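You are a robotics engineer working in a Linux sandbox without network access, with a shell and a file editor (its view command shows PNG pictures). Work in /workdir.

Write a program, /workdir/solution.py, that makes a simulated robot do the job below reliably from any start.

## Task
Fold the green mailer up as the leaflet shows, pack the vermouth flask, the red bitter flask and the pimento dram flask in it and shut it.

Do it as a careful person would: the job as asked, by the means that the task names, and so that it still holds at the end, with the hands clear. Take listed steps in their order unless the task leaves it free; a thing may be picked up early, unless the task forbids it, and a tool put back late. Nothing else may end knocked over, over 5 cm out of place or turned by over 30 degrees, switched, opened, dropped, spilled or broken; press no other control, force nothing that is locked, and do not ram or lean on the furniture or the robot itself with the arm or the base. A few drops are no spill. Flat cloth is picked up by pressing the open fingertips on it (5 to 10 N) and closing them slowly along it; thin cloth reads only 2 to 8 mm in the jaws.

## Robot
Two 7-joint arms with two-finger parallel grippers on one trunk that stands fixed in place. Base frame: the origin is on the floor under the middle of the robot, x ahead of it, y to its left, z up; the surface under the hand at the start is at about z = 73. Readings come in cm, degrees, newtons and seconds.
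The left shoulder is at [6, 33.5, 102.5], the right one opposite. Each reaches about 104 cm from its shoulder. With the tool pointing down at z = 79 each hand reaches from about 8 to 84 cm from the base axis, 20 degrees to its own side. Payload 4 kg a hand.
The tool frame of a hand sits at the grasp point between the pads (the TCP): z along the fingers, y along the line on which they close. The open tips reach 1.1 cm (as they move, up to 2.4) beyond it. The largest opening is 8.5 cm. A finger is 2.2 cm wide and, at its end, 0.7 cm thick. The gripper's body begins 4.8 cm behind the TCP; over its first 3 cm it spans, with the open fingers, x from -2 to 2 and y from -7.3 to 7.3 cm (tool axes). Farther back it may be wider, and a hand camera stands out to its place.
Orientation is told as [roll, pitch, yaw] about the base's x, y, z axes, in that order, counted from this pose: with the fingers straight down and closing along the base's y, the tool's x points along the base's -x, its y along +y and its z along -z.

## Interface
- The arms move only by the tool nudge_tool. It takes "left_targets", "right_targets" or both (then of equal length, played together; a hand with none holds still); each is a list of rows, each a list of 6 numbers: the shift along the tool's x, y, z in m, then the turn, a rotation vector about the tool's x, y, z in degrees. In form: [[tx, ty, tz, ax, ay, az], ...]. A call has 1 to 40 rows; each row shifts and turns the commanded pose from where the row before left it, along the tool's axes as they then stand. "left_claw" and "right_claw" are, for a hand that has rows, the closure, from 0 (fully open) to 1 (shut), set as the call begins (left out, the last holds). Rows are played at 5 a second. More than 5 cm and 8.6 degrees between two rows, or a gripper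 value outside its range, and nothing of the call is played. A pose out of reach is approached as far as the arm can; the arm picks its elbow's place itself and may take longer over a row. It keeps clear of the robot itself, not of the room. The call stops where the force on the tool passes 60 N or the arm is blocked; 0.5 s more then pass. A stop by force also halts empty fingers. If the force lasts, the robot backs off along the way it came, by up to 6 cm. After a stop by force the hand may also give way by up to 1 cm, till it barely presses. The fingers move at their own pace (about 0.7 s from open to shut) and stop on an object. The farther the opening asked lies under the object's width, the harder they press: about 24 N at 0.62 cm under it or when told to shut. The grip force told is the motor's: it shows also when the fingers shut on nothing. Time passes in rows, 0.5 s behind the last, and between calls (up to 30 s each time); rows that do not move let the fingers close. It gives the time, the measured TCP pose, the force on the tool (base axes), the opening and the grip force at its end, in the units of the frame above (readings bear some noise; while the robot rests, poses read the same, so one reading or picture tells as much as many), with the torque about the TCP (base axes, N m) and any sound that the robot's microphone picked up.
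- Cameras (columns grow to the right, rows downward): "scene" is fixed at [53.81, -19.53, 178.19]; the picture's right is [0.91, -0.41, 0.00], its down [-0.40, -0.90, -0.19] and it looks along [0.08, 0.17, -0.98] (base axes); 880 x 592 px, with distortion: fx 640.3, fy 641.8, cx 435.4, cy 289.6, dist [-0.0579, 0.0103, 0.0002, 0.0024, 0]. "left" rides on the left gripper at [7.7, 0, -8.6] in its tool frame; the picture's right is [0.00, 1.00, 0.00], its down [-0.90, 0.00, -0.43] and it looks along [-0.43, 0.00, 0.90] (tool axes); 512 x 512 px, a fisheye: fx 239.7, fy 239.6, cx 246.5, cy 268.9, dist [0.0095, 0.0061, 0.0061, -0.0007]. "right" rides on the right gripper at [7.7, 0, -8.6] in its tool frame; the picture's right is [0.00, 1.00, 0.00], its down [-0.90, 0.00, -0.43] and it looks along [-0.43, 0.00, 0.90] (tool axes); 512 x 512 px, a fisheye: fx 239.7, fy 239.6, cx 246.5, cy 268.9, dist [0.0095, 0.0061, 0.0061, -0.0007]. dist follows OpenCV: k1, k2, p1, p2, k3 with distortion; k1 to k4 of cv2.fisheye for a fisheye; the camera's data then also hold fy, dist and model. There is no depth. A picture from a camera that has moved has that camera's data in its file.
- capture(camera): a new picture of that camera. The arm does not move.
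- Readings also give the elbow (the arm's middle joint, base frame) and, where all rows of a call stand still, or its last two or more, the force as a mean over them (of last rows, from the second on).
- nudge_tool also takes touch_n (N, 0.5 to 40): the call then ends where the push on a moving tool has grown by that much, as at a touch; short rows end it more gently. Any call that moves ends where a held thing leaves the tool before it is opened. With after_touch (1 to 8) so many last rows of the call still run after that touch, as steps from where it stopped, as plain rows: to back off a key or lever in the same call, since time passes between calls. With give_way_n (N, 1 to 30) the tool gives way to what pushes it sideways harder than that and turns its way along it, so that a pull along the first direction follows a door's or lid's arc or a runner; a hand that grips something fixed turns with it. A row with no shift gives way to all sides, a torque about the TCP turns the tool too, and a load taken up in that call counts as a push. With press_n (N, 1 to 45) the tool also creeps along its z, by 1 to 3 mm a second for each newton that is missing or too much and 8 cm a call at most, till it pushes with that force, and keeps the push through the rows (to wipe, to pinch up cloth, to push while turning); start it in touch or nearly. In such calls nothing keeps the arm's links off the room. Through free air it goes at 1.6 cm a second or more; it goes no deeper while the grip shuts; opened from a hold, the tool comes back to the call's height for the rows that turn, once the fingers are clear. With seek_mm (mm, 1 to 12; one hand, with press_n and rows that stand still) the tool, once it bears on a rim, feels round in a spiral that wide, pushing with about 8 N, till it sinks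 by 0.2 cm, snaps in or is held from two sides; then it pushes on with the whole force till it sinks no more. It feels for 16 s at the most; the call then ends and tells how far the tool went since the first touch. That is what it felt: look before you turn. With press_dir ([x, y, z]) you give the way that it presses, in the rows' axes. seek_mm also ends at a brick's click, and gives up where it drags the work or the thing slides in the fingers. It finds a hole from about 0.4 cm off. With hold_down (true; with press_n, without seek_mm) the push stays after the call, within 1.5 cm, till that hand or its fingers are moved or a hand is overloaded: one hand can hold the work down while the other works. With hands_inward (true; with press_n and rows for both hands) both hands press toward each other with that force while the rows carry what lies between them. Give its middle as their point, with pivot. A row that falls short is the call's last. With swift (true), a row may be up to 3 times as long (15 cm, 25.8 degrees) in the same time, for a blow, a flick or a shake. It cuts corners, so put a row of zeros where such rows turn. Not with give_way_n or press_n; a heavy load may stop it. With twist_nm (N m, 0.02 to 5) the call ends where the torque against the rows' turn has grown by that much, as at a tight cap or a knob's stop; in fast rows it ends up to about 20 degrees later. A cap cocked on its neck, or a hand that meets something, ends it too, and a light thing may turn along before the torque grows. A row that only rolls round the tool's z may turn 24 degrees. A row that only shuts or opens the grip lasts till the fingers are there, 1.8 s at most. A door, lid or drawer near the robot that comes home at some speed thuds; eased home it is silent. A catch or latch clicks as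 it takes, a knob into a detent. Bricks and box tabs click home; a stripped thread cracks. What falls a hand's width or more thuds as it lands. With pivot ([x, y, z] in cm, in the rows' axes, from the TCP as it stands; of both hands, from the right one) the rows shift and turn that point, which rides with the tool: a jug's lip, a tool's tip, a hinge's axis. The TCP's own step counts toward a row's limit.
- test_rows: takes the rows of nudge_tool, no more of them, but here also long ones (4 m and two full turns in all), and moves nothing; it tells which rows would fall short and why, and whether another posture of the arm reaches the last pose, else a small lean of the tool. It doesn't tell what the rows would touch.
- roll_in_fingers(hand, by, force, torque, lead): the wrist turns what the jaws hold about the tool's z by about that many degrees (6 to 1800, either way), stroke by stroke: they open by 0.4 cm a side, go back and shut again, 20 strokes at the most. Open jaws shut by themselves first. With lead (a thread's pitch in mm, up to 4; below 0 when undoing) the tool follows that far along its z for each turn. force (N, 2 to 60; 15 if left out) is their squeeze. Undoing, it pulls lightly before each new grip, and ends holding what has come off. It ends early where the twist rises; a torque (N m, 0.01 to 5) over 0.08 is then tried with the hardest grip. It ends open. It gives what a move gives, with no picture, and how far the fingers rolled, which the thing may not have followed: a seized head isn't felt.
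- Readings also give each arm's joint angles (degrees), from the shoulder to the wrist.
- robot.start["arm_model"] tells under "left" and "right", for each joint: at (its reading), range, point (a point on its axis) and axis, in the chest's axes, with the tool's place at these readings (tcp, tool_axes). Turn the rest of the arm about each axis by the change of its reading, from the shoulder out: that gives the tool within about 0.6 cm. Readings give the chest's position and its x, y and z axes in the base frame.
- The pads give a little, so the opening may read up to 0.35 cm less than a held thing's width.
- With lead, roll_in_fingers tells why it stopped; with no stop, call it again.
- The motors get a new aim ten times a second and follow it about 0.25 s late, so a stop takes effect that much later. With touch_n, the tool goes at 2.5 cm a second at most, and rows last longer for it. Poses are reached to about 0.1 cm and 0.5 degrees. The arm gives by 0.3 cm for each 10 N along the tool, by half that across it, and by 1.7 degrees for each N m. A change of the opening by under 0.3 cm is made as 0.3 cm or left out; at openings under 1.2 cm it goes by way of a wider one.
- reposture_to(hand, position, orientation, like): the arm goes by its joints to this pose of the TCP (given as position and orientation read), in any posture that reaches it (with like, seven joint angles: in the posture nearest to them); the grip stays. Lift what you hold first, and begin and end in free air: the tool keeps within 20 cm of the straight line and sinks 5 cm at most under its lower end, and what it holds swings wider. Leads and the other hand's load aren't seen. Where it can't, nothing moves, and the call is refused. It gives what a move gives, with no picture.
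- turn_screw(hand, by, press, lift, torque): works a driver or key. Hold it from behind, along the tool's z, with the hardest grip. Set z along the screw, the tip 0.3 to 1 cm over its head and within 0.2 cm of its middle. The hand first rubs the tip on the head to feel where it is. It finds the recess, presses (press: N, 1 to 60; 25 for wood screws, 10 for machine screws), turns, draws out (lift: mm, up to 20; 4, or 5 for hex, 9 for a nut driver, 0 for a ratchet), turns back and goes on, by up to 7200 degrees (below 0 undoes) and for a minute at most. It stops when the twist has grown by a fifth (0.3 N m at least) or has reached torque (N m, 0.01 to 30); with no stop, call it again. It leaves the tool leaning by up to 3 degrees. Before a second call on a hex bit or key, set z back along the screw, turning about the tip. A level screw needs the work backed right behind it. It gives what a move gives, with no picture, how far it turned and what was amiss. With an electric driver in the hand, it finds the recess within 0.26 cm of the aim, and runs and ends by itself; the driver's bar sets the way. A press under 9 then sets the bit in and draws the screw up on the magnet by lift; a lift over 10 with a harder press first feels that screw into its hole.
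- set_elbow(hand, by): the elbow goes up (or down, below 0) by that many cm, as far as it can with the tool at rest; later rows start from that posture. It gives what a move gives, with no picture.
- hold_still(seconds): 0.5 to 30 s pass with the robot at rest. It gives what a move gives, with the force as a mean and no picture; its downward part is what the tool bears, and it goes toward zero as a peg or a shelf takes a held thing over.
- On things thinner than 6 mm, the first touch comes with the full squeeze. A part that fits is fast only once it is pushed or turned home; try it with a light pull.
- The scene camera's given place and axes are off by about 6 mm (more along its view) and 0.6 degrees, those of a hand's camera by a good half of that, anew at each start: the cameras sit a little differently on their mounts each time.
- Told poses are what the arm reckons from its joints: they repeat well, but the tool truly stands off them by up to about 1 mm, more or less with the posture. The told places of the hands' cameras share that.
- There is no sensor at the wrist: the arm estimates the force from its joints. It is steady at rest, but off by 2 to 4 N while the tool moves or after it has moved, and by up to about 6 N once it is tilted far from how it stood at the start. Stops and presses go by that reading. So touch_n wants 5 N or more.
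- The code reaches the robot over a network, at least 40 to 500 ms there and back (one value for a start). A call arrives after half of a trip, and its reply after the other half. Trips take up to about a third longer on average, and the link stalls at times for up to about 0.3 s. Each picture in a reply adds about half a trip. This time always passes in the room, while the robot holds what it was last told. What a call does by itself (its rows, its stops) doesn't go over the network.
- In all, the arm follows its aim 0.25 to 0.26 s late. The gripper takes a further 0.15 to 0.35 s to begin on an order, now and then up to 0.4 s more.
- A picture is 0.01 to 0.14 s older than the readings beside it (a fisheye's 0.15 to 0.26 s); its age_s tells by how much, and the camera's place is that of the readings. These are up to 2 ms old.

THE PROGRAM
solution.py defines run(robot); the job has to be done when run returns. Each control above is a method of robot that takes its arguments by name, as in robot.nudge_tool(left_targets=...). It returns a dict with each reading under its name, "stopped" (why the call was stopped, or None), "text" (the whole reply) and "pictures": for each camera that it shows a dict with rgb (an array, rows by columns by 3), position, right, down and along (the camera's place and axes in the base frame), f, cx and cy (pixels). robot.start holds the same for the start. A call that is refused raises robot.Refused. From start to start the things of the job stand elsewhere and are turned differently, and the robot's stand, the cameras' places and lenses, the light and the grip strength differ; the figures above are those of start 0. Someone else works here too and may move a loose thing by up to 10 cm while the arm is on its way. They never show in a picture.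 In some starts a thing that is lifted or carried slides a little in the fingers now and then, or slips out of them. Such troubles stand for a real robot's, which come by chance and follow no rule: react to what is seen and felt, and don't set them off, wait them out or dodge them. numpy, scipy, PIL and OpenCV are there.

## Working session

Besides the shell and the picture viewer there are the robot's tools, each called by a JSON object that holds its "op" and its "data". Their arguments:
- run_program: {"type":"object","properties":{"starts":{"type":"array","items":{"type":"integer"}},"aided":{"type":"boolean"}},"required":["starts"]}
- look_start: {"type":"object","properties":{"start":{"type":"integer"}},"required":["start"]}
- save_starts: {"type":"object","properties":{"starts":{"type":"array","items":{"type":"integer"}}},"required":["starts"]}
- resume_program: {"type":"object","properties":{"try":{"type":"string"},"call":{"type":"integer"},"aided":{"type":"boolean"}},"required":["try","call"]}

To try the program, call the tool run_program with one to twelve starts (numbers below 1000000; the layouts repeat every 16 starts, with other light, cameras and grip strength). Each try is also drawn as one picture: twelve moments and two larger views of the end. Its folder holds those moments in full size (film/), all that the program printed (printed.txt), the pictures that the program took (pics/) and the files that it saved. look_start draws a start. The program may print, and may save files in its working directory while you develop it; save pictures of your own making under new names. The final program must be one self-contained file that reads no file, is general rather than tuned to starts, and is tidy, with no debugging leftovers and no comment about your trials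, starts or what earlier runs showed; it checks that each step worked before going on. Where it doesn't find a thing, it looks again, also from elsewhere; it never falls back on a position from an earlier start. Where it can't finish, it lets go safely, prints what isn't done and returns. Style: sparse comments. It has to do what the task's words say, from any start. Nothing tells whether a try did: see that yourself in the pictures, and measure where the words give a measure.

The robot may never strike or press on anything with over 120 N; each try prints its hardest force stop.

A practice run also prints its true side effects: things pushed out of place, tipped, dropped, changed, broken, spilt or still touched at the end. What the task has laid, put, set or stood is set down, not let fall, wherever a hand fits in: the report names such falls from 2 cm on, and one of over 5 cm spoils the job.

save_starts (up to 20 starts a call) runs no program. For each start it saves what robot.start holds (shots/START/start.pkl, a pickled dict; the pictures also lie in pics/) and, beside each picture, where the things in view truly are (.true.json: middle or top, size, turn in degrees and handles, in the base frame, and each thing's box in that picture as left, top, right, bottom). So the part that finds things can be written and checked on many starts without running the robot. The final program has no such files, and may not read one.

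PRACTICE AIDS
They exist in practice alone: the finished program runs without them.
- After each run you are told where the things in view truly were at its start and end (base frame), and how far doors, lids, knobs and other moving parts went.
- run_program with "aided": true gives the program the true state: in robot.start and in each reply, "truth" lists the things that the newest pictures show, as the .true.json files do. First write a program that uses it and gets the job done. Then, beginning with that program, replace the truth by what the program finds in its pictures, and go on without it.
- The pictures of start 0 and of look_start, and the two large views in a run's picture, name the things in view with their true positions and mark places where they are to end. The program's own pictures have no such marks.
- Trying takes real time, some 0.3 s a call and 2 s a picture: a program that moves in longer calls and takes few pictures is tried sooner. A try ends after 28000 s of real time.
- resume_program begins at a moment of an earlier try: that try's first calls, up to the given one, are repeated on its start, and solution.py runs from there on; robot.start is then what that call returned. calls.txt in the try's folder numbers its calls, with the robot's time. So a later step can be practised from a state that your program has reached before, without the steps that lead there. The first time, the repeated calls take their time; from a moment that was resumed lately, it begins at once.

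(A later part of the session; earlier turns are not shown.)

{"op": "run_program", "data": {"starts": [1,2,3,4,5,6,7,10,11,12,13,15], "aided": true}}

```text
start 1: the program ran to its end; ended at 772 s after 421 calls; force stops 0; side effects: none; picture: runs/046_start1/film.png
truly, at the start (base frame, cm): green mailer middle [42.6, 16.0, 73.1], turned -94.0 degrees; vermouth flask middle [31.9, -9.3, 74.1], turned 152.0 degrees; green mailer inside top [43.0, 16.0, 73.3], turned -94.0 degrees; red bitter flask middle [57.6, -3.6, 74.1], turned 110.0 degrees; pimento dram flask middle [56.7, -16.8, 74.1], turned 165.0 degrees; green mailer right inner wall middle [41.4, -2.7, 73.1], turned to 0.0 degrees (shut 90.0, open 0.0); green mailer right wall top middle [41.6, 0.4, 73.1], turned to 0.0 degrees (shut 90.0, open 0.0); green mailer right back ear middle [50.3, 3.4, 73.1], turned to 0.0 degrees (shut 90.0, open 0.0); green mailer right lid wing middle [59.1, 4.2, 73.1], turned to 0.0 degrees (shut 90.0, open 0.0); green mailer right outer wall middle [41.8, 3.5, 73.1], turned to -0.0 degrees (shut 90.0, open 0.0); green mailer left outer wall middle [43.4, 28.6, 73.1], turned to -0.0 degrees (shut 90.0, open 0.0); green mailer left wall top middle [43.5, 31.7, 73.1], turned to 0.0 degrees (shut 90.0, open 0.0); green mailer left back ear middle [51.8, 27.6, 73.1], turned to 0.0 degrees (shut 90.0, open 0.0); green mailer left inner wall middle [43.7, 34.7, 73.1], turned to 0.0 degrees (shut 90.0, open 0.0); green mailer left front ear middle [34.8, 28.6, 73.1], turned to -0.0 degrees (shut 90.0, open 0.0); green mailer back wall middle [51.2, 15.5, 73.1], turned to -0.0 degrees (shut 90.0, open 0.0)
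truly, at the end (base frame, cm): green mailer left wall top middle [43.3, 23.5, 78.6], turned to 92.5 degrees (shut 90.0, open 0.0); green mailer right wall top middle [43.7, 4.5, 78.6], turned to 92.6 degrees (shut 90.0, open 0.0); green mailer left outer wall middle [43.3, 23.9, 75.9], turned to 89.5 degrees (shut 90.0, open 0.0); green mailer left lid wing middle [43.3, 22.7, 76.4], turned to 91.9 degrees (shut 90.0, open 0.0); green mailer left inner wall middle [43.3, 23.2, 75.9], turned to 86.7 degrees (shut 90.0, open 0.0); green mailer right outer wall middle [43.7, 4.2, 75.9], turned to 89.5 degrees (shut 90.0, open 0.0); green mailer right lid wing middle [43.6, 5.5, 76.4], turned to 93.7 degrees (shut 90.0, open 0.0); green mailer right inner wall middle [43.7, 4.9, 75.9], turned to 86.6 degrees (shut 90.0, open 0.0); green mailer lid middle [43.5, 14.0, 78.4], turned to 91.0 degrees (shut 90.0, open 0.0); green mailer front wall middle [37.5, 13.9, 75.9], turned to 89.1 degrees (shut 90.0, open 0.0); green mailer tuck flap middle [37.8, 13.9, 75.8], turned to 88.5 degrees (shut 90.0, open 0.0); green mailer back wall middle [49.3, 14.2, 75.9], turned to 91.3 degrees (shut 90.0, open 0.0)
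truly, parts that move: green mailer right inner wall turns from 90 (shut) to 0 (open) degrees: 0 at the start, 0 to 109.9 on the way, 86.6 at the end; green mailer right wall top turns from 90 (shut) to 0 (open) degrees: 0 at the start, -0.1 to 98.2 on the way, 92.6 at the end; green mailer right back ear turns from 90 (shut) to 0 (open) degrees: 0 at the start, -1.3 to 158.2 on the way, 90.1 at the end; green mailer right lid wing turns from 90 (shut) to 0 (open) degrees: 0 at the start, 0 to 159.8 on the way, 93.7 at the end; green mailer right outer wall turns from 90 (shut) to 0 (open) degrees: -0 at the start, -0 to 90.6 on the way, 89.5 at the end; green mailer left outer wall turns from 90 (shut) to 0 (open) degrees: -0 at the start, -0 to 90.5 on the way, 89.5 at the end; green mailer left wall top turns from 90 (shut) to 0 (open) degrees: 0 at the start, -0.1 to 99.3 on the way, 92.5 at the end; green mailer left back ear turns from 90 (shut) to 0 (open) degrees: 0 at the start, -2 to 157 on the way, 89.5 at the end

start 2: the program ran to its end; ended at 702 s after 400 calls; force stops 0; side effects: none; picture: runs/046_start2/film.png
truly, at the start (base frame, cm): green mailer middle [49.9, 19.1, 73.2], turned -146.0 degrees; vermouth flask middle [59.0, -29.4, 74.1], turned 119.0 degrees; green mailer inside top [50.2, 18.8, 73.3], turned -146.0 degrees; red bitter flask middle [60.4, -16.7, 74.1], turned -168.0 degrees; pimento dram flask middle [42.4, -24.5, 74.1], turned -82.0 degrees; green mailer back wall middle [54.8, 12.0, 73.2], turned to -0.1 degrees (shut 90.0, open 0.0); green mailer right back ear middle [44.7, 5.3, 73.2], turned to 0.0 degrees (shut 90.0, open 0.0); green mailer lid middle [59.5, 4.9, 73.2], turned to 0.0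 degrees (shut 90.0, open 0.0); green mailer right outer wall middle [39.5, 12.1, 73.2], turned to 0.0 degrees (shut 90.0, open 0.0); green mailer left back ear middle [64.7, 18.9, 73.2], turned to -0.0 degrees (shut 90.0, open 0.0); green mailer front wall middle [45.1, 26.3, 73.2], turned to -0.0 degrees (shut 90.0, open 0.0); green mailer left outer wall middle [60.4, 26.2, 73.2], turned to -0.0 degrees (shut 90.0, open 0.0); green mailer right lid wing middle [50.8, -1.2, 73.2], turned to 0.0 degrees (shut 90.0, open 0.0); green mailer right wall top middle [36.9, 10.4, 73.2], turned to -0.0 degrees (shut 90.0, open 0.0); green mailer left lid wing middle [68.5, 10.8, 73.2], turned to -0.0 degrees (shut 90.0, open 0.0); green mailer left wall top middle [62.9, 27.9, 73.2], turned to -0.0 degrees (shut 90.0, open 0.0)
truly, at the end (base frame, cm): green mailer middle [43.9, 13.8, 73.1], turned -89.0 degrees; green mailer left wall top middle [43.8, 23.3, 78.6], turned to 92.6 degrees (shut 90.0, open 0.0); green mailer right wall top middle [44.0, 4.3, 78.6], turned to 93.2 degrees (shut 90.0, open 0.0); green mailer left outer wall middle [43.8, 23.7, 75.9], turned to 89.5 degrees (shut 90.0, open 0.0); green mailer left lid wing middle [43.8, 22.4, 76.4], turned to 93.2 degrees (shut 90.0, open 0.0); green mailer left inner wall middle [43.8, 23.0, 75.9], turned to 86.6 degrees (shut 90.0, open 0.0); green mailer right outer wall middle [44.0, 4.0, 75.9], turned to 89.5 degrees (shut 90.0, open 0.0); green mailer right lid wing middle [43.9, 5.3, 76.4], turned to 94.2 degrees (shut 90.0, open 0.0); green mailer right inner wall middle [44.0, 4.7, 75.9], turned to 86.0 degrees (shut 90.0, open 0.0); green mailer lid middle [43.9, 13.8, 78.4], turned to 91.0 degrees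 (shut 90.0, open 0.0); green mailer front wall middle [38.0, 13.8, 75.9], turned to 89.2 degrees (shut 90.0, open 0.0); green mailer tuck flap middle [38.3, 13.8, 75.8], turned to 88.5 degrees (shut 90.0, open 0.0); green mailer back wall middle [49.7, 13.9, 75.9], turned to 91.3 degrees (shut 90.0, open 0.0)
truly, parts that move: green mailer back wall turns from 90 (shut) to 0 (open) degrees: -0.1 at the start, -0.1 to 135.1 on the way, 91.3 at the end; green mailer right back ear turns from 90 (shut) to 0 (open) degrees: 0 at the start, -1.4 to 163.1 on the way, 90.3 at the end; green mailer lid turns from 90 (shut) to 0 (open) degrees: 0 at the start, -7 to 91 on the way, 91 at the end; green mailer right outer wall turns from 90 (shut) to 0 (open) degrees: 0 at the start, 0 to 90.6 on the way, 89.5 at the end; green mailer left back ear turns from 90 (shut) to 0 (open) degrees: -0 at the start, -1.7 to 157.7 on the way, 89.5 at the end; green mailer front wall turns from 90 (shut) to 0 (open) degrees: -0 at the start, -0 to 129.7 on the way, 89.2 at the end; green mailer left outer wall turns from 90 (shut) to 0 (open) degrees: -0 at the start, -0.1 to 90.5 on the way, 89.5 at the end; green mailer right lid wing turns from 90 (shut) to 0 (open) degrees: 0 at the start, 0 to 160.4 on the way, 94.2 at the end

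start 3: the program ran to its end; ended at 218 s after 129 calls; force stops 0; side effects: none; picture: runs/046_start3/film.png
truly, at the start (base frame, cm): green mailer middle [36.9, 20.9, 73.1], turned -112.0 degrees; vermouth flask middle [43.8, -6.4, 74.1], turned 133.0 degrees; green mailer inside top [37.3, 20.7, 73.3], turned -112.0 degrees; red bitter flask middle [46.8, -18.0, 74.1], turned 126.0 degrees; pimento dram flask middle [59.6, -9.4, 74.1], turned -52.0 degrees; green mailer left back ear middle [49.3, 29.0, 73.1], turned to 0.0 degrees (shut 90.0, open 0.0); green mailer left lid wing middle [57.0, 24.5, 73.1], turned to 0.0 degrees (shut 90.0, open 0.0); green mailer left inner wall middle [43.8, 38.3, 73.1], turned to 0.0 degrees (shut 90.0, open 0.0); green mailer left wall top middle [42.7, 35.5, 73.1], turned to 0.0 degrees (shut 90.0, open 0.0); green mailer left outer wall middle [41.6, 32.6, 73.1], turned to -0.0 degrees (shut 90.0, open 0.0); green mailer lid middle [52.9, 14.6, 73.1], turned to -0.0 degrees (shut 90.0, open 0.0); green mailer back wall middle [45.0, 17.7, 73.1], turned to -0.0 degrees (shut 90.0, open 0.0); green mailer right lid wing middle [49.1, 4.6, 73.1], turned to 0.0 degrees (shut 90.0, open 0.0); green mailer left front ear middle [33.5, 35.3, 73.1], turned to -0.0 degrees (shut 90.0, open 0.0); green mailer tuck flap middle [60.4, 11.6, 73.1], turned to -0.0 degrees (shut 90.0, open 0.0); green mailer right back ear middle [40.4, 6.5, 73.1], turned to 0.0 degrees (shut 90.0, open 0.0)
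truly, at the end (base frame, cm): green mailer middle [38.9, 18.5, 73.1], turned -91.0 degrees; vermouth flask middle [33.1, -16.0, 74.1], turned -92.0 degrees; green mailer inside top [39.3, 18.5, 73.3], turned -91.0 degrees; red bitter flask middle [46.8, -18.0, 74.1], turned 126.0 degrees; pimento dram flask middle [59.6, -9.4, 74.1], turned -52.0 degrees; green mailer left inner wall middle [39.2, 37.2, 73.3], turned to 0.1 degrees (shut 90.0, open 0.0); green mailer right inner wall middle [38.6, -0.2, 73.3], turned to 0.0 degrees (shut 90.0, open 0.0); green mailer left wall top middle [39.2, 34.2, 73.2], turned to -0.1 degrees (shut 90.0, open 0.0); green mailer right wall top middle [38.6, 2.8, 73.2], turned to -0.1 degrees (shut 90.0, open 0.0); green mailer left outer wall middle [39.1, 31.1, 73.2], turned to 0.9 degrees (shut 90.0, open 0.0); green mailer left front ear middle [30.6, 30.7, 73.6], turned to 0.0 degrees (shut 90.0, open 0.0); green mailer right outer wall middle [38.7, 5.9, 73.2], turned to 0.9 degrees (shut 90.0, open 0.0); green mailer right front ear middle [30.2, 6.6, 73.6], turned to 0.0 degrees (shut 90.0, open 0.0); green mailer left back ear middle [47.6, 30.5, 73.6], turned to 0.1 degrees (shut 90.0, open 0.0); green mailer right back ear middle [47.2, 6.3, 73.6], turned to 0.4 degrees (shut 90.0, open 0.0); green mailer left lid wing middle [56.2, 28.9, 75.2], turned to 0.1 degrees (shut 90.0, open 0.0)
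truly, parts that move: green mailer left back ear turns from 90 (shut) to 0 (open) degrees: 0 at the start, 0 to 0.1 on the way, 0.1 at the end; green mailer left lid wing turns from 90 (shut) to 0 (open) degrees: 0 at the start, 0 to 0.1 on the way, 0.1 at the end; green mailer left inner wall turns from 90 (shut) to 0 (open) degrees: 0 at the start, 0 to 0.1 on the way, 0.1 at the end; green mailer left wall top turns from 90 (shut) to 0 (open) degrees: 0 at the start, -0.1 to 0 on the way, -0.1 at the end; green mailer left outer wall turns from 90 (shut) to 0 (open) degrees: -0 at the start, -0 to 1.8 on the way, 0.9 at the end; green mailer lid turns from 90 (shut) to 0 (open) degrees: -0 at the start, -0 to 0.7 on the way, 0.2 at the end; green mailer back wall turns from 90 (shut) to 0 (open) degrees: -0 at the start, -0 to 10.5 on the way, 10.5 at the end; green mailer right lid wing turns from 90 (shut) to 0 (open) degrees: 0 at the start, 0 to 0.2 on the way, 0.2 at the end

start 4: the program ran to its end; ended at 746 s after 444 calls; force stops 0; side effects: none; picture: runs/046_start4/film.png
truly, at the start (base frame, cm): green mailer middle [45.1, 28.2, 73.2], turned 21.0 degrees; vermouth flask middle [47.0, -16.5, 74.1], turned 95.0 degrees; green mailer inside top [45.0, 28.6, 73.3], turned 21.0 degrees; red bitter flask middle [35.9, -0.2, 74.1], turned -81.0 degrees; pimento dram flask middle [52.6, -2.8, 74.1], turned -92.0 degrees; green mailer right back ear middle [53.4, 40.5, 73.2], turned to -0.0 degrees (shut 90.0, open 0.0); green mailer right lid wing middle [49.0, 48.2, 73.1], turned to 0.0 degrees (shut 90.0, open 0.0); green mailer right wall top middle [59.8, 33.8, 73.2], turned to -0.0 degrees (shut 90.0, open 0.0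); green mailer right outer wall middle [56.9, 32.7, 73.2], turned to 0.0 degrees (shut 90.0, open 0.0); green mailer right inner wall middle [62.6, 34.9, 73.2], turned to 0.0 degrees (shut 90.0, open 0.0); green mailer back wall middle [42.1, 36.3, 73.2], turned to -0.1 degrees (shut 90.0, open 0.0); green mailer lid middle [39.0, 44.2, 73.1], turned to 0.0 degrees (shut 90.0, open 0.0); green mailer right front ear middle [59.5, 24.6, 73.2], turned to -0.0 degrees (shut 90.0, open 0.0); leaflet middle [78.6, 26.6, 86.3], turned -93.0 degrees; green mailer left front ear middle [36.9, 15.9, 73.2], turned to -0.0 degrees (shut 90.0, open 0.0); green mailer tuck flap middle [36.1, 51.8, 73.2], turned to -0.0 degrees (shut 90.0, open 0.0)
truly, at the end (base frame, cm): green mailer middle [39.2, 18.5, 73.1], turned -88.0 degrees; green mailer left wall top middle [38.8, 28.0, 78.6], turned to 92.4 degrees (shut 90.0, open 0.0); green mailer right wall top middle [39.5, 9.0, 78.6], turned to 92.7 degrees (shut 90.0, open 0.0); green mailer left outer wall middle [38.7, 28.4, 75.9], turned to 89.5 degrees (shut 90.0, open 0.0); green mailer left lid wing middle [38.8, 27.1, 76.4], turned to 92.8 degrees (shut 90.0, open 0.0); green mailer left inner wall middle [38.8, 27.7, 75.9], turned to 86.9 degrees (shut 90.0, open 0.0); green mailer right outer wall middle [39.6, 8.7, 75.9], turned to 89.5 degrees (shut 90.0, open 0.0); green mailer right lid wing middle [39.5, 9.9, 76.4], turned to 92.7 degrees (shut 90.0, open 0.0); green mailer right inner wall middle [39.5, 9.4, 75.9], turned to 86.5 degrees (shut 90.0, open 0.0); green mailer lid middle [39.2, 18.5, 78.4], turned to 91.1 degrees (shut 90.0, open 0.0); green mailer front wall middle [33.2, 18.3, 75.9], turned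 to 89.2 degrees (shut 90.0, open 0.0); green mailer back wall middle [45.0, 18.8, 75.9], turned to 91.2 degrees (shut 90.0, open 0.0)
truly, parts that move: green mailer right back ear turns from 90 (shut) to 0 (open) degrees: -0 at the start, -1.3 to 159.8 on the way, 89.5 at the end; green mailer right lid wing turns from 90 (shut) to 0 (open) degrees: 0 at the start, 0 to 159 on the way, 92.7 at the end; green mailer right wall top turns from 90 (shut) to 0 (open) degrees: -0 at the start, -0.1 to 99.1 on the way, 92.7 at the end; green mailer right outer wall turns from 90 (shut) to 0 (open) degrees: 0 at the start, -0.2 to 90.5 on the way, 89.5 at the end; green mailer right inner wall turns from 90 (shut) to 0 (open) degrees: 0 at the start, 0 to 107.2 on the way, 86.5 at the end; green mailer back wall turns from 90 (shut) to 0 (open) degrees: -0.1 at the start, -0.1 to 135.3 on the way, 91.2 at the end; green mailer lid turns from 90 (shut) to 0 (open) degrees: 0 at the start, -7.5 to 91.1 on the way, 91.1 at the end; green mailer right front ear turns from 90 (shut) to 0 (open) degrees: -0 at the start, -0 to 163.1 on the way, 89.5 at the end

start 5: the program ran to its end; ended at 838 s after 392 calls; force stops 0; side effects: none; picture: runs/046_start5/film.png
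truly, at the start (base frame, cm): green mailer middle [31.8, 4.0, 73.2], turned -91.0 degrees; vermouth flask middle [27.8, -17.6, 74.4], turned 39.0 degrees; green mailer inside top [32.2, 3.9, 73.3], turned -91.0 degrees; red bitter flask middle [41.3, -31.2, 74.1], turned 80.0 degrees; pimento dram flask middle [47.4, -20.8, 74.1], turned 16.0 degrees; green mailer lid middle [48.9, 3.7, 73.2], turned to 0.0 degrees (shut 90.0, open 0.0); green mailer left lid wing middle [49.2, 14.4, 73.2], turned to 0.0 degrees (shut 90.0, open 0.0); green mailer back wall middle [40.5, 3.8, 73.2], turned to -0.0 degrees (shut 90.0, open 0.0); green mailer left back ear middle [40.5, 15.9, 73.2], turned to 0.0 degrees (shut 90.0, open 0.0); green mailer tuck flap middle [57.1, 3.5, 73.1], turned to 0.0 degrees (shut 90.0, open 0.0); green mailer right lid wing middle [48.9, -7.0, 73.2], turned to 0.0 degrees (shut 90.0, open 0.0); green mailer left outer wall middle [32.0, 16.6, 73.2], turned to -0.0 degrees (shut 90.0, open 0.0); green mailer right inner wall middle [31.5, -14.8, 73.2], turned to -0.0 degrees (shut 90.0, open 0.0); green mailer left wall top middle [32.0, 19.6, 73.2], turned to -0.0 degrees (shut 90.0, open 0.0); green mailer right back ear middle [40.1, -8.3, 73.2], turned to -0.0 degrees (shut 90.0, open 0.0); green mailer left inner wall middle [32.1, 22.7, 73.2], turned to -0.0 degrees (shut 90.0, open 0.0)
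truly, at the end (base frame, cm): green mailer right wall top middle [41.0, 6.7, 78.6], turned to 92.6 degrees (shut 90.0, open 0.0); green mailer left wall top middle [40.1, 25.7, 78.6], turned to 92.7 degrees (shut 90.0, open 0.0); green mailer right outer wall middle [41.0, 6.4, 75.9], turned to 89.5 degrees (shut 90.0, open 0.0); green mailer right lid wing middle [40.9, 7.7, 76.4], turned to 94.1 degrees (shut 90.0, open 0.0); green mailer right inner wall middle [41.0, 7.1, 75.9], turned to 86.7 degrees (shut 90.0, open 0.0); green mailer left outer wall middle [40.1, 26.0, 75.9], turned to 89.5 degrees (shut 90.0, open 0.0); green mailer left lid wing middle [40.1, 24.8, 76.4], turned to 93.1 degrees (shut 90.0, open 0.0); green mailer left inner wall middle [40.1, 25.3, 75.9], turned to 86.6 degrees (shut 90.0, open 0.0); green mailer lid middle [40.6, 16.2, 78.4], turned to 91.0 degrees (shut 90.0, open 0.0); green mailer front wall middle [34.6, 15.9, 75.9], turned to 89.1 degrees (shut 90.0, open 0.0); green mailer tuck flap middle [34.9, 15.9, 75.8], turned to 88.5 degrees (shut 90.0, open 0.0); green mailer back wall middle [46.4, 16.5, 75.9], turned to 91.3 degrees (shut 90.0, open 0.0); leaflet middle [81.0, 3.4, 86.3], turned -88.0 degrees
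truly, parts that move: green mailer lid turns from 90 (shut) to 0 (open) degrees: 0 at the start, -6.8 to 91.1 on the way, 91 at the end; green mailer left lid wing turns from 90 (shut) to 0 (open) degrees: 0 at the start, -0.1 to 159 on the way, 93.1 at the end; green mailer back wall turns from 90 (shut) to 0 (open) degrees: -0 at the start, -0 to 135.1 on the way, 91.3 at the end; green mailer left back ear turns from 90 (shut) to 0 (open) degrees: 0 at the start, -1.6 to 156.3 on the way, 89.5 at the end; green mailer tuck flap turns from 90 (shut) to 0 (open) degrees: 0 at the start, 0 to 119.2 on the way, 88.5 at the end; green mailer right lid wing turns from 90 (shut) to 0 (open) degrees: 0 at the start, 0 to 160.2 on the way, 94.1 at the end; green mailer left outer wall turns from 90 (shut) to 0 (open) degrees: -0 at the start, -0 to 90.5 on the way, 89.5 at the end; green mailer right inner wall turns from 90 (shut) to 0 (open) degrees: -0 at the start, -0 to 110.1 on the way, 86.7 at the end

start 6: the program ran to its end; ended at 704 s after 419 calls; force stops 0; side effects: none; picture: runs/046_start6/film.png
truly, at the start (base frame, cm): green mailer middle [40.3, 20.4, 73.1], turned -64.0 degrees; vermouth flask middle [38.3, -4.7, 74.1], turned 139.0 degrees; green mailer inside top [40.7, 20.6, 73.3], turned -64.0 degrees; red bitter flask middle [33.9, -22.0, 74.1], turned -115.0 degrees; pimento dram flask middle [49.0, -14.7, 74.1], turned 130.0 degrees; green mailer back wall middle [48.1, 24.2, 73.1], turned to -0.0 degrees (shut 90.0, open 0.0); green mailer right back ear middle [53.3, 13.3, 73.1], turned to 0.0 degrees (shut 90.0, open 0.0); green mailer lid middle [55.7, 27.9, 73.1], turned to -0.0 degrees (shut 90.0,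 open 0.0); green mailer right lid wing middle [60.6, 18.4, 73.1], turned to 0.0 degrees (shut 90.0, open 0.0); green mailer right outer wall middle [45.8, 9.1, 73.1], turned to -0.0 degrees (shut 90.0, open 0.0); green mailer right wall top middle [47.2, 6.3, 73.1], turned to 0.0 degrees (shut 90.0, open 0.0); green mailer left back ear middle [42.7, 35.0, 73.1], turned to 0.0 degrees (shut 90.0, open 0.0); green mailer left lid wing middle [51.2, 37.6, 73.1], turned to 0.0 degrees (shut 90.0, open 0.0); green mailer tuck flap middle [63.0, 31.5, 73.1], turned to -0.0 degrees (shut 90.0, open 0.0); green mailer right inner wall middle [48.5, 3.6, 73.1], turned to 0.0 degrees (shut 90.0, open 0.0); green mailer front wall middle [32.6, 16.7, 73.1], turned to 0.0 degrees (shut 90.0, open 0.0)
truly, at the end (base frame, cm): green mailer left wall top middle [42.0, 23.4, 78.6], turned to 93.5 degrees (shut 90.0, open 0.0); green mailer right wall top middle [45.5, 4.7, 78.6], turned to 92.7 degrees (shut 90.0, open 0.0); green mailer left outer wall middle [41.9, 23.8, 75.9], turned to 89.5 degrees (shut 90.0, open 0.0); green mailer left lid wing middle [42.1, 22.5, 76.4], turned to 92.8 degrees (shut 90.0, open 0.0); green mailer left inner wall middle [42.1, 23.1, 75.9], turned to 85.7 degrees (shut 90.0, open 0.0); green mailer right outer wall middle [45.6, 4.4, 75.9], turned to 89.5 degrees (shut 90.0, open 0.0); green mailer right lid wing middle [45.4, 5.6, 76.4], turned to 92.9 degrees (shut 90.0, open 0.0); green mailer right inner wall middle [45.5, 5.1, 75.9], turned to 86.6 degrees (shut 90.0, open 0.0); green mailer lid middle [43.8, 14.1, 78.4], turned to 91.1 degrees (shut 90.0, open 0.0); green mailer back wall middle [49.5, 15.2, 75.9], turned to 91.2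 degrees (shut 90.0, open 0.0); green mailer tuck flap middle [38.2, 13.0, 75.8], turned to 88.4 degrees (shut 90.0, open 0.0); green mailer front wall middle [37.9, 13.0, 75.9], turned to 89.2 degrees (shut 90.0, open 0.0)
truly, parts that move: green mailer back wall turns from 90 (shut) to 0 (open) degrees: -0 at the start, -0 to 135.2 on the way, 91.2 at the end; green mailer right back ear turns from 90 (shut) to 0 (open) degrees: 0 at the start, -1.3 to 159.3 on the way, 90.1 at the end; green mailer lid turns from 90 (shut) to 0 (open) degrees: -0 at the start, -8.1 to 91.1 on the way, 91.1 at the end; green mailer right lid wing turns from 90 (shut) to 0 (open) degrees: 0 at the start, 0 to 158.9 on the way, 92.9 at the end; green mailer right outer wall turns from 90 (shut) to 0 (open) degrees: -0 at the start, -0 to 90.5 on the way, 89.5 at the end; green mailer right wall top turns from 90 (shut) to 0 (open) degrees: 0 at the start, -0.1 to 98.2 on the way, 92.7 at the end; green mailer left back ear turns from 90 (shut) to 0 (open) degrees: 0 at the start, -1.9 to 156.3 on the way, 89.5 at the end; green mailer left lid wing turns from 90 (shut) to 0 (open) degrees: 0 at the start, 0 to 157.9 on the way, 92.8 at the end

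start 7: the program ran to its end; ended at 803 s after 425 calls; force stops 0; side effects: none; picture: runs/046_start7/film.png
truly, at the start (base frame, cm): green mailer middle [41.5, 22.2, 73.1], turned -82.0 degrees; vermouth flask middle [27.0, -9.0, 74.1], turned -82.0 degrees; green mailer inside top [41.8, 22.2, 73.3], turned -82.0 degrees; red bitter flask middle [36.1, -23.9, 74.1], turned -45.0 degrees; pimento dram flask middle [49.4, -8.9, 74.1], turned -17.0 degrees; green mailer left back ear middle [48.1, 35.4, 73.1], turned to 0.0 degrees (shut 90.0, open 0.0); green mailer back wall middle [50.0, 23.4, 73.1], turned to -0.0 degrees (shut 90.0, open 0.0); green mailer left outer wall middle [39.6, 34.6, 73.1], turned to -0.0 degrees (shut 90.0, open 0.0); green mailer right inner wall middle [44.2, 3.6, 73.1], turned to 0.0 degrees (shut 90.0, open 0.0); green mailer left wall top middle [39.2, 37.7, 73.1], turned to 0.0 degrees (shut 90.0, open 0.0); green mailer left lid wing middle [57.0, 35.3, 73.1], turned to 0.0 degrees (shut 90.0, open 0.0); green mailer lid middle [58.4, 24.6, 73.1], turned to -0.0 degrees (shut 90.0, open 0.0); green mailer right wall top middle [43.7, 6.6, 73.1], turned to 0.0 degrees (shut 90.0, open 0.0); green mailer left inner wall middle [38.7, 40.7, 73.1], turned to 0.0 degrees (shut 90.0, open 0.0); green mailer left front ear middle [31.3, 32.9, 73.1], turned to -0.0 degrees (shut 90.0, open 0.0); green mailer front wall middle [32.9, 20.9, 73.1], turned to 0.0 degrees (shut 90.0, open 0.0)
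truly, at the end (base frame, cm): green mailer left wall top middle [42.0, 28.1, 78.6], turned to 92.5 degrees (shut 90.0, open 0.0); green mailer right wall top middle [42.5, 9.1, 78.6], turned to 92.6 degrees (shut 90.0, open 0.0); green mailer left outer wall middle [42.0, 28.4, 75.9], turned to 89.5 degrees (shut 90.0, open 0.0); green mailer left lid wing middle [42.0, 27.1, 76.4], turned to 93.5 degrees (shut 90.0, open 0.0); green mailer left inner wall middle [42.0, 27.7, 75.9], turned to 86.7 degrees (shut 90.0, open 0.0); green mailer right outer wall middle [42.5, 8.7, 75.9], turned to 89.5 degrees (shut 90.0, open 0.0); green mailer right lid wing middle [42.4, 10.0, 76.4], turned to 93.2 degrees (shut 90.0, open 0.0); green mailer right inner wall middle [42.5, 9.4, 75.9], turned to 86.6 degrees (shut 90.0, open 0.0); green mailer lid middle [42.3, 18.6, 78.4], turned to 91.1 degrees (shut 90.0, open 0.0); green mailer front wall middle [36.3, 18.4, 75.9], turned to 89.2 degrees (shut 90.0, open 0.0); green mailer tuck flap middle [36.6, 18.4, 75.8], turned to 88.4 degrees (shut 90.0, open 0.0); green mailer back wall middle [48.1, 18.7, 75.9], turned to 91.2 degrees (shut 90.0, open 0.0)
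truly, parts that move: green mailer left back ear turns from 90 (shut) to 0 (open) degrees: 0 at the start, -1.7 to 158.1 on the way, 89.5 at the end; green mailer back wall turns from 90 (shut) to 0 (open) degrees: -0 at the start, -0 to 135.1 on the way, 91.2 at the end; green mailer left outer wall turns from 90 (shut) to 0 (open) degrees: -0 at the start, -0 to 90.5 on the way, 89.5 at the end; green mailer right inner wall turns from 90 (shut) to 0 (open) degrees: 0 at the start, 0 to 110.1 on the way, 86.6 at the end; green mailer left wall top turns from 90 (shut) to 0 (open) degrees: 0 at the start, -0.1 to 99.3 on the way, 92.5 at the end; green mailer left lid wing turns from 90 (shut) to 0 (open) degrees: 0 at the start, -0.1 to 160.3 on the way, 93.5 at the end; green mailer lid turns from 90 (shut) to 0 (open) degrees: -0 at the start, -8.1 to 91.1 on the way, 91.1 at the end; green mailer right wall top turns from 90 (shut) to 0 (open) degrees: 0 at the start, -0.1 to 98.2 on the way, 92.6 at the end

start 10: the program ran to its end; ended at 706 s after 422 calls; force stops 0; side effects: none; picture: runs/046_start10/film.png
truly, at the start (base frame, cm): green mailer middle [42.4, 12.7, 73.2], turned -72.0 degrees; vermouth flask middle [40.4, -4.3, 74.4], turned -95.0 degrees; green mailer inside top [42.7, 12.8, 73.3], turned -72.0 degrees; red bitter flask middle [34.0, -14.1, 74.1], turned -118.0 degrees; pimento dram flask middle [56.2, -8.3, 74.1], turned -45.0 degrees; green mailer back wall middle [50.6, 15.3, 73.2], turned to -0.0 degrees (shut 90.0, open 0.0); green mailer left outer wall middle [38.5, 24.7, 73.2], turned to -0.0 degrees (shut 90.0, open 0.0); green mailer front wall middle [34.1, 10.1, 73.2], turned to 0.0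 degrees (shut 90.0, open 0.0); green mailer left back ear middle [46.8, 26.8, 73.2], turned to 0.0 degrees (shut 90.0, open 0.0); green mailer left wall top middle [37.6, 27.7, 73.2], turned to -0.0 degrees (shut 90.0, open 0.0); green mailer left front ear middle [30.6, 21.6, 73.1], turned to 0.0 degrees (shut 90.0, open 0.0); green mailer right outer wall middle [46.2, 0.7, 73.1], turned to -0.0 degrees (shut 90.0, open 0.0); green mailer lid middle [58.7, 17.9, 73.2], turned to 0.0 degrees (shut 90.0, open 0.0); green mailer left inner wall middle [36.7, 30.5, 73.2], turned to -0.0 degrees (shut 90.0, open 0.0); green mailer right back ear middle [54.2, 3.8, 73.2], turned to -0.0 degrees (shut 90.0, open 0.0); green mailer left lid wing middle [55.6, 28.2, 73.1], turned to 0.0 degrees (shut 90.0, open 0.0)
truly, at the end (base frame, cm): green mailer left wall top middle [41.7, 22.5, 78.6], turned to 92.5 degrees (shut 90.0, open 0.0); green mailer right wall top middle [44.5, 3.7, 78.6], turned to 92.7 degrees (shut 90.0, open 0.0); green mailer left outer wall middle [41.6, 22.8, 75.9], turned to 89.5 degrees (shut 90.0, open 0.0); green mailer left lid wing middle [41.8, 21.6, 76.4], turned to 92.6 degrees (shut 90.0, open 0.0); green mailer left inner wall middle [41.8, 22.1, 75.9], turned to 86.7 degrees (shut 90.0, open 0.0); green mailer right outer wall middle [44.6, 3.3, 75.9], turned to 89.5 degrees (shut 90.0, open 0.0); green mailer right lid wing middle [44.3, 4.6, 76.4], turned to 93.9 degrees (shut 90.0, open 0.0); green mailer right inner wall middle [44.5, 4.0, 75.9], turned to 86.6 degrees (shut 90.0, open 0.0); green mailer lid middle [43.1, 13.1, 78.4], turned to 91.0 degrees (shut 90.0, open 0.0); green mailer front wall middle [37.2, 12.2, 75.9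], turned to 89.1 degrees (shut 90.0, open 0.0); green mailer tuck flap middle [37.5, 12.2, 75.8], turned to 88.5 degrees (shut 90.0, open 0.0); green mailer back wall middle [48.9, 13.9, 75.9], turned to 91.3 degrees (shut 90.0, open 0.0); leaflet middle [82.2, 29.5, 86.3], turned -90.0 degrees
truly, parts that move: green mailer back wall turns from 90 (shut) to 0 (open) degrees: -0 at the start, -0 to 135.6 on the way, 91.3 at the end; green mailer left outer wall turns from 90 (shut) to 0 (open) degrees: -0 at the start, -0 to 90.5 on the way, 89.5 at the end; green mailer front wall turns from 90 (shut) to 0 (open) degrees: 0 at the start, 0 to 130.2 on the way, 89.1 at the end; green mailer left back ear turns from 90 (shut) to 0 (open) degrees: 0 at the start, -2.5 to 157 on the way, 89.5 at the end; green mailer left wall top turns from 90 (shut) to 0 (open) degrees: -0 at the start, -0.1 to 99.1 on the way, 92.5 at the end; green mailer left front ear turns from 90 (shut) to 0 (open) degrees: 0 at the start, 0 to 155.6 on the way, 89.5 at the end; green mailer right outer wall turns from 90 (shut) to 0 (open) degrees: -0 at the start, -0 to 90.5 on the way, 89.5 at the end; green mailer lid turns from 90 (shut) to 0 (open) degrees: 0 at the start, -6.1 to 91.2 on the way, 91 at the end

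start 11: the program ran to its end; ended at 776 s after 405 calls; force stops 0; side effects: none; picture: runs/046_start11/film.png
truly, at the start (base frame, cm): green mailer middle [47.1, 15.0, 73.2], turned -89.0 degrees; vermouth flask middle [33.7, -3.2, 74.1], turned -114.0 degrees; green mailer inside top [47.5, 15.0, 73.3], turned -89.0 degrees; red bitter flask middle [33.7, -14.1, 74.1], turned 62.0 degrees; pimento dram flask middle [51.3, -11.5, 74.1], turned -7.0 degrees; green mailer left outer wall middle [46.8, 27.6, 73.2], turned to 0.0 degrees (shut 90.0, open 0.0); green mailer left wall top middle [46.7, 30.6, 73.2], turned to -0.0 degrees (shut 90.0, open 0.0); green mailer left back ear middle [55.3, 27.2, 73.2], turned to -0.0 degrees (shut 90.0, open 0.0); green mailer left inner wall middle [46.7, 33.7, 73.2], turned to 0.0 degrees (shut 90.0, open 0.0); green mailer left front ear middle [38.3, 26.9, 73.2], turned to -0.0 degrees (shut 90.0, open 0.0); green mailer back wall middle [55.8, 15.2, 73.2], turned to -0.1 degrees (shut 90.0, open 0.0); green mailer front wall middle [38.5, 14.8, 73.2], turned to -0.0 degrees (shut 90.0, open 0.0); green mailer left lid wing middle [64.1, 26.1, 73.1], turned to 0.0 degrees (shut 90.0, open 0.0); green mailer lid middle [64.2, 15.3, 73.1], turned to 0.0 degrees (shut 90.0, open 0.0); green mailer right inner wall middle [47.5, -3.7, 73.2], turned to 0.0 degrees (shut 90.0, open 0.0); green mailer right wall top middle [47.4, -0.7, 73.2], turned to -0.0 degrees (shut 90.0, open 0.0)
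truly, at the end (base frame, cm): green mailer middle [44.9, 13.3, 73.1], turned -89.0 degrees; green mailer left wall top middle [44.7, 22.8, 78.6], turned to 93.3 degrees (shut 90.0, open 0.0); green mailer right wall top middle [45.1, 3.8, 78.6], turned to 92.6 degrees (shut 90.0, open 0.0); green mailer left outer wall middle [44.7, 23.2, 75.9], turned to 89.5 degrees (shut 90.0, open 0.0); green mailer left lid wing middle [44.7, 21.8, 76.4], turned to 95.4 degrees (shut 90.0, open 0.0); green mailer right outer wall middle [45.1, 3.5, 75.9], turned to 89.5 degrees (shut 90.0, open 0.0); green mailer left inner wall middle [44.7, 22.5, 75.9], turned to 85.9 degrees (shut 90.0, open 0.0); green mailer right lid wing middle [45.0, 4.7, 76.4], turned to 93.0 degrees (shut 90.0, open 0.0); green mailer right inner wall middle [45.0, 4.2, 75.9], turned to 86.6 degrees (shut 90.0, open 0.0); green mailer lid middle [44.9, 13.3, 78.4], turned to 91.0 degrees (shut 90.0, open 0.0); green mailer front wall middle [38.9, 13.2, 75.9], turned to 89.1 degrees (shut 90.0, open 0.0); green mailer tuck flap middle [39.2, 13.2, 75.8], turned to 88.6 degrees (shut 90.0, open 0.0); green mailer back wall middle [50.7, 13.4, 75.9], turned to 91.3 degrees (shut 90.0, open 0.0)
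truly, parts that move: green mailer left outer wall turns from 90 (shut) to 0 (open) degrees: 0 at the start, -0.1 to 90.5 on the way, 89.5 at the end; green mailer left wall top turns from 90 (shut) to 0 (open) degrees: -0 at the start, -0.1 to 99.3 on the way, 93.3 at the end; green mailer left back ear turns from 90 (shut) to 0 (open) degrees: -0 at the start, -1.5 to 157.5 on the way, 89.5 at the end; green mailer left inner wall turns from 90 (shut) to 0 (open) degrees: 0 at the start, 0 to 109.1 on the way, 85.9 at the end; green mailer left front ear turns from 90 (shut) to 0 (open) degrees: -0 at the start, -0 to 156.5 on the way, 89.5 at the end; green mailer back wall turns from 90 (shut) to 0 (open) degrees: -0.1 at the start, -0.1 to 91.4 on the way, 91.3 at the end; green mailer front wall turns from 90 (shut) to 0 (open) degrees: -0 at the start, -0 to 131 on the way, 89.1 at the end; green mailer left lid wing turns from 90 (shut) to 0 (open) degrees: 0 at the start, -0.3 to 163.7 on the way, 95.4 at the end

start 12: the program ran to its end; ended at 829 s after 442 calls; force stops 0; side effects: none; picture: runs/046_start12/film.png
truly, at the start (base frame, cm): green mailer middle [43.6, 14.4, 73.2], turned -122.0 degrees; vermouth flask middle [40.2, -19.8, 74.1], turned 145.0 degrees; green mailer inside top [44.0, 14.2, 73.3], turned -122.0 degrees; red bitter flask middle [53.8, -7.1, 74.4], turned -6.0 degrees; pimento dram flask middle [53.4, -20.1, 74.1], turned 127.0 degrees; green mailer left outer wall middle [50.3, 25.1, 73.2], turned to 0.0 degrees (shut 90.0, open 0.0); green mailer left wall top middle [51.9, 27.8, 73.2], turned to 0.0 degrees (shut 90.0, open 0.0); green mailer left back ear middle [57.2, 20.2, 73.2],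 turned to -0.0 degrees (shut 90.0, open 0.0); green mailer left inner wall middle [53.5, 30.3, 73.2], turned to 0.0 degrees (shut 90.0, open 0.0); green mailer left front ear middle [42.8, 29.2, 73.1], turned to 0.0 degrees (shut 90.0, open 0.0); green mailer back wall middle [51.0, 9.9, 73.2], turned to -0.0 degrees (shut 90.0, open 0.0); green mailer front wall middle [36.3, 19.0, 73.2], turned to 0.0 degrees (shut 90.0, open 0.0); green mailer left lid wing middle [64.0, 14.4, 73.2], turned to -0.0 degrees (shut 90.0, open 0.0); green mailer lid middle [58.2, 5.4, 73.2], turned to -0.0 degrees (shut 90.0, open 0.0); green mailer right outer wall middle [37.0, 3.7, 73.2], turned to -0.0 degrees (shut 90.0, open 0.0); green mailer right back ear middle [44.5, -0.3, 73.2], turned to -0.0 degrees (shut 90.0, open 0.0)
truly, at the end (base frame, cm): green mailer middle [43.2, 16.2, 73.1], turned -90.0 degrees; green mailer left wall top middle [43.2, 25.7, 78.6], turned to 93.0 degrees (shut 90.0, open 0.0); green mailer right wall top middle [43.2, 6.7, 78.6], turned to 92.6 degrees (shut 90.0, open 0.0); green mailer left outer wall middle [43.2, 26.0, 75.9], turned to 89.5 degrees (shut 90.0, open 0.0); green mailer right outer wall middle [43.2, 6.3, 75.9], turned to 89.5 degrees (shut 90.0, open 0.0); green mailer left lid wing middle [43.2, 24.7, 76.4], turned to 94.5 degrees (shut 90.0, open 0.0); green mailer left inner wall middle [43.2, 25.3, 75.9], turned to 86.2 degrees (shut 90.0, open 0.0); green mailer right lid wing middle [43.2, 7.6, 76.4], turned to 94.5 degrees (shut 90.0, open 0.0); green mailer right inner wall middle [43.2, 7.0, 75.9], turned to 86.7 degrees (shut 90.0, open 0.0); green mailer lid middle [43.3, 16.2, 78.4], turned to 91.0 degrees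 (shut 90.0, open 0.0); green mailer front wall middle [37.3, 16.2, 75.9], turned to 89.1 degrees (shut 90.0, open 0.0); green mailer tuck flap middle [37.6, 16.2, 75.8], turned to 88.5 degrees (shut 90.0, open 0.0); green mailer back wall middle [49.1, 16.2, 75.9], turned to 91.3 degrees (shut 90.0, open 0.0)
truly, parts that move: green mailer left outer wall turns from 90 (shut) to 0 (open) degrees: 0 at the start, 0 to 90.5 on the way, 89.5 at the end; green mailer left wall top turns from 90 (shut) to 0 (open) degrees: 0 at the start, -0.1 to 99.2 on the way, 93 at the end; green mailer left back ear turns from 90 (shut) to 0 (open) degrees: -0 at the start, -2 to 157.5 on the way, 89.5 at the end; green mailer left inner wall turns from 90 (shut) to 0 (open) degrees: 0 at the start, 0 to 110.4 on the way, 86.2 at the end; green mailer left front ear turns from 90 (shut) to 0 (open) degrees: 0 at the start, 0 to 155.9 on the way, 89.5 at the end; green mailer back wall turns from 90 (shut) to 0 (open) degrees: -0 at the start, -0 to 135.3 on the way, 91.3 at the end; green mailer front wall turns from 90 (shut) to 0 (open) degrees: 0 at the start, 0 to 132.6 on the way, 89.1 at the end; green mailer left lid wing turns from 90 (shut) to 0 (open) degrees: -0 at the start, -0.2 to 161.8 on the way, 94.5 at the end

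start 13: the program ran to its end; ended at 768 s after 393 calls; force stops 0; side effects: none; picture: runs/046_start13/film.png
truly, at the start (base frame, cm): green mailer middle [48.9, 10.4, 73.1], turned -69.0 degrees; vermouth flask middle [34.1, -29.0, 74.1], turned 177.0 degrees; green mailer inside top [49.3, 10.6, 73.3], turned -69.0 degrees; red bitter flask middle [31.5, -18.2, 74.1], turned 67.0 degrees; pimento dram flask middle [46.2, -14.8, 74.1], turned 45.0 degrees; green mailer back wall middle [57.0, 13.6, 73.1], turned to -0.0 degrees (shut 90.0, open 0.0); green mailer left back ear middle [52.4, 24.8, 73.1], turned to 0.0 degrees (shut 90.0, open 0.0); green mailer left outer wall middle [44.3, 22.2, 73.1], turned to -0.0 degrees (shut 90.0, open 0.0); green mailer lid middle [64.8, 16.7, 73.1], turned to -0.0 degrees (shut 90.0, open 0.0); green mailer left wall top middle [43.2, 25.0, 73.1], turned to 0.0 degrees (shut 90.0, open 0.0); green mailer front wall middle [40.9, 7.3, 73.1], turned to 0.0 degrees (shut 90.0, open 0.0); green mailer left lid wing middle [61.1, 26.7, 73.1], turned to 0.0 degrees (shut 90.0, open 0.0); green mailer left front ear middle [36.5, 18.6, 73.1], turned to -0.0 degrees (shut 90.0, open 0.0); green mailer left inner wall middle [42.0, 27.8, 73.1], turned to 0.0 degrees (shut 90.0, open 0.0); green mailer right back ear middle [61.2, 2.3, 73.1], turned to 0.0 degrees (shut 90.0, open 0.0); green mailer right outer wall middle [53.5, -1.3, 73.1], turned to -0.0 degrees (shut 90.0, open 0.0)
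truly, at the end (base frame, cm): green mailer left wall top middle [43.4, 22.4, 78.6], turned to 92.7 degrees (shut 90.0, open 0.0); green mailer right wall top middle [44.9, 3.4, 78.6], turned to 92.6 degrees (shut 90.0, open 0.0); green mailer left outer wall middle [43.4, 22.7, 75.9], turned to 89.5 degrees (shut 90.0, open 0.0); green mailer right outer wall middle [45.0, 3.0, 75.9], turned to 89.5 degrees (shut 90.0, open 0.0); green mailer left lid wing middle [43.5, 21.4, 76.4], turned to 93.1 degrees (shut 90.0, open 0.0); green mailer left inner wall middle [43.5, 22.0, 75.9], turned to 86.5 degrees (shut 90.0, open 0.0); green mailer right lid wing middle [44.8, 4.4, 76.4], turned to 94.8 degrees (shut 90.0, open 0.0); green mailer right inner wall middle [44.9, 3.8, 75.9], turned to 86.6 degrees (shut 90.0, open 0.0); green mailer lid middle [44.2, 12.9, 78.4], turned to 91.1 degrees (shut 90.0, open 0.0); green mailer front wall middle [38.3, 12.4, 75.9], turned to 89.2 degrees (shut 90.0, open 0.0); green mailer tuck flap middle [38.6, 12.4, 75.8], turned to 88.4 degrees (shut 90.0, open 0.0); green mailer back wall middle [50.0, 13.3, 75.9], turned to 91.2 degrees (shut 90.0, open 0.0)
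truly, parts that move: green mailer back wall turns from 90 (shut) to 0 (open) degrees: -0 at the start, -0 to 135.2 on the way, 91.2 at the end; green mailer left back ear turns from 90 (shut) to 0 (open) degrees: 0 at the start, -1.8 to 157.4 on the way, 89.5 at the end; green mailer left outer wall turns from 90 (shut) to 0 (open) degrees: -0 at the start, -0 to 90.5 on the way, 89.5 at the end; green mailer lid turns from 90 (shut) to 0 (open) degrees: -0 at the start, -9 to 91.1 on the way, 91.1 at the end; green mailer left wall top turns from 90 (shut) to 0 (open) degrees: 0 at the start, 0 to 98.9 on the way, 92.7 at the end; green mailer front wall turns from 90 (shut) to 0 (open) degrees: 0 at the start, 0 to 131.3 on the way, 89.2 at the end; green mailer left lid wing turns from 90 (shut) to 0 (open) degrees: 0 at the start, -0.2 to 159.5 on the way, 93.1 at the end; green mailer left front ear turns from 90 (shut) to 0 (open) degrees: -0 at the start, -0 to 156 on the way, 89.5 at the end

start 15: the program ran to its end; ended at 180 s after 105 calls; force stops 0; side effects: none; picture: runs/046_start15/film.png
truly, at the start (base frame, cm): green mailer middle [35.5, 15.2, 73.1], turned -101.0 degrees; vermouth flask middle [49.9, -30.6, 74.1], turned 149.0 degrees; green mailer inside top [35.9, 15.1, 73.3], turned -101.0 degrees; red bitter flask middle [35.5, -25.7, 74.1], turned 79.0 degrees; pimento dram flask middle [39.6, -14.8, 74.1], turned -65.0 degrees; green mailer back wall middle [44.0, 13.5, 73.1], turned to -0.0 degrees (shut 90.0, open 0.0); green mailer lid middle [52.3, 11.8, 73.1], turned to -0.0 degrees (shut 90.0, open 0.0); green mailer right back ear middle [41.5, 1.7, 73.1], turned to 0.0 degrees (shut 90.0,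 open 0.0); green mailer right lid wing middle [50.4, 1.3, 73.1], turned to 0.0 degrees (shut 90.0, open 0.0); green mailer left back ear middle [46.2, 25.4, 73.1], turned to 0.0 degrees (shut 90.0, open 0.0); green mailer right outer wall middle [33.1, 2.8, 73.1], turned to -0.0 degrees (shut 90.0, open 0.0); green mailer left lid wing middle [54.6, 22.3, 73.1], turned to 0.0 degrees (shut 90.0, open 0.0); green mailer tuck flap middle [60.3, 10.2, 73.1], turned to -0.0 degrees (shut 90.0, open 0.0); green mailer right wall top middle [32.5, -0.2, 73.1], turned to 0.0 degrees (shut 90.0, open 0.0); green mailer left outer wall middle [38.0, 27.5, 73.1], turned to -0.0 degrees (shut 90.0, open 0.0); green mailer front wall middle [27.1, 16.9, 73.1], turned to 0.0 degrees (shut 90.0, open 0.0)
truly, at the end (base frame, cm): green mailer middle [41.5, 17.2, 73.1], turned -91.0 degrees; vermouth flask middle [49.9, -30.6, 74.1], turned 149.0 degrees; green mailer inside top [41.9, 17.2, 73.3], turned -91.0 degrees; red bitter flask middle [35.5, -25.7, 74.1], turned 79.0 degrees; pimento dram flask middle [40.4, -17.0, 74.1], turned -90.0 degrees; green mailer left inner wall middle [41.7, 35.9, 73.3], turned to 0.0 degrees (shut 90.0, open 0.0); green mailer right inner wall middle [41.3, -1.5, 73.3], turned to 0.0 degrees (shut 90.0, open 0.0); green mailer left wall top middle [41.7, 32.9, 73.2], turned to -0.0 degrees (shut 90.0, open 0.0); green mailer right wall top middle [41.3, 1.5, 73.2], turned to -0.0 degrees (shut 90.0, open 0.0); green mailer left outer wall middle [41.7, 29.8, 73.2], turned to 0.9 degrees (shut 90.0, open 0.0); green mailer left front ear middle [33.2, 29.4, 73.6], turned to 0.0 degrees (shut 90.0, open 0.0); green mailer right outer wall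 middle [41.4, 4.6, 73.2], turned to 0.9 degrees (shut 90.0, open 0.0); green mailer right front ear middle [32.9, 5.2, 73.6], turned to 0.0 degrees (shut 90.0, open 0.0); green mailer left back ear middle [50.1, 29.2, 73.5], turned to 0.1 degrees (shut 90.0, open 0.0); green mailer right back ear middle [49.9, 5.0, 73.6], turned to 0.4 degrees (shut 90.0, open 0.0); green mailer left lid wing middle [58.8, 27.7, 74.9], turned to 0.1 degrees (shut 90.0, open 0.0)
truly, parts that move: green mailer back wall turns from 90 (shut) to 0 (open) degrees: -0 at the start, -0 to 8.6 on the way, 8.6 at the end; green mailer lid turns from 90 (shut) to 0 (open) degrees: -0 at the start, -0.2 to 0.4 on the way, 0 at the end; green mailer right back ear turns from 90 (shut) to 0 (open) degrees: 0 at the start, 0 to 0.4 on the way, 0.4 at the end; green mailer right lid wing turns from 90 (shut) to 0 (open) degrees: 0 at the start, 0 to 0.2 on the way, 0.2 at the end; green mailer left back ear turns from 90 (shut) to 0 (open) degrees: 0 at the start, 0 to 0.1 on the way, 0.1 at the end; green mailer right outer wall turns from 90 (shut) to 0 (open) degrees: -0 at the start, -0 to 1.7 on the way, 0.9 at the end; green mailer left lid wing turns from 90 (shut) to 0 (open) degrees: 0 at the start, 0 to 0.1 on the way, 0.1 at the end; green mailer tuck flap turns from 90 (shut) to 0 (open) degrees: -0 at the start, -0 to -0 on the way, 0 at the end
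```

```bash
cd /workdir; for d in runs/046*; do echo "--- $d"; grep -E "^>> [a-z]|FAILED|END|STOP|site" $d/log.txt | cut -c1-170 | head -14; grep "==== step" $d/log.txt | tail -1 | cut -c1-30; done
```

```text
--- runs/046_start1
site {'x': np.float64(42.5), 'y': 13, 'yaw': -90}
>> lid_angle 91
==== END at 421
==== step 11 from call 393 [-8
--- runs/046_start10
site {'x': np.float64(43.0), 'y': 13, 'yaw': -90}
>> lid_angle 91
==== END at 422
==== step 11 from call 393 [-8
--- runs/046_start11
site {'x': np.float64(43.5), 'y': 13, 'yaw': -90}
>> lid_angle 92
==== END at 405
==== step 11 from call 375 [-8
--- runs/046_start12
site {'x': np.float64(42.0), 'y': 16, 'yaw': -90}
>> vermouth flask: the flask is not in the jaws
>> lid_angle 91
==== END at 442
==== step 11 from call 414 [-8
--- runs/046_start13
site {'x': np.float64(43.5), 'y': 13, 'yaw': -90}
>> lid_angle 91
==== END at 393
==== step 11 from call 365 [-8
--- runs/046_start15
site {'x': np.float64(42.0), 'y': 16, 'yaw': -90}
>> fold the back wall up: the lid has not come off the table
>> fold the back wall up: the mailer is not seen as expected
>> fold the back wall up: the mailer is not seen as expected
==== FAILED Failed('could not fold the back wall up') 
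==== step 1 from call 59 [-86,
--- runs/046_start2
site {'x': np.float64(43.5), 'y': 13, 'yaw': -90}
>> lid_angle 91
==== END at 400
==== step 11 from call 372 [-8
--- runs/046_start3
site {'x': np.float64(39.5), 'y': 18, 'yaw': -90}
>> fold the back wall up: the lid has not come off the table
>> fold the back wall up: the mailer is not seen as expected
>> fold the back wall up: the mailer is not seen as expected
==== FAILED Failed('could not fold the back wall up') 
==== step 1 from call 83 [-90,
--- runs/046_start4
site {'x': np.float64(39.0), 'y': 18, 'yaw': -90}
>> lid_angle 92
==== END at 444
==== step 11 from call 416 [-9
--- runs/046_start5
site {'x': np.float64(41.5), 'y': 17, 'yaw': -90}
>> lid_angle 91
==== END at 392
==== step 11 from call 363 [-8
--- runs/046_start6
site {'x': np.float64(43.5), 'y': 13, 'yaw': -90}
>> vermouth flask: the flask is not in the jaws
>> lid_angle 92
==== END at 419
==== step 11 from call 391 [-8
--- runs/046_start7
site {'x': np.float64(41.0), 'y': 18, 'yaw': -90}
>> lid_angle 92
==== END at 425
==== step 11 from call 397 [-8
```

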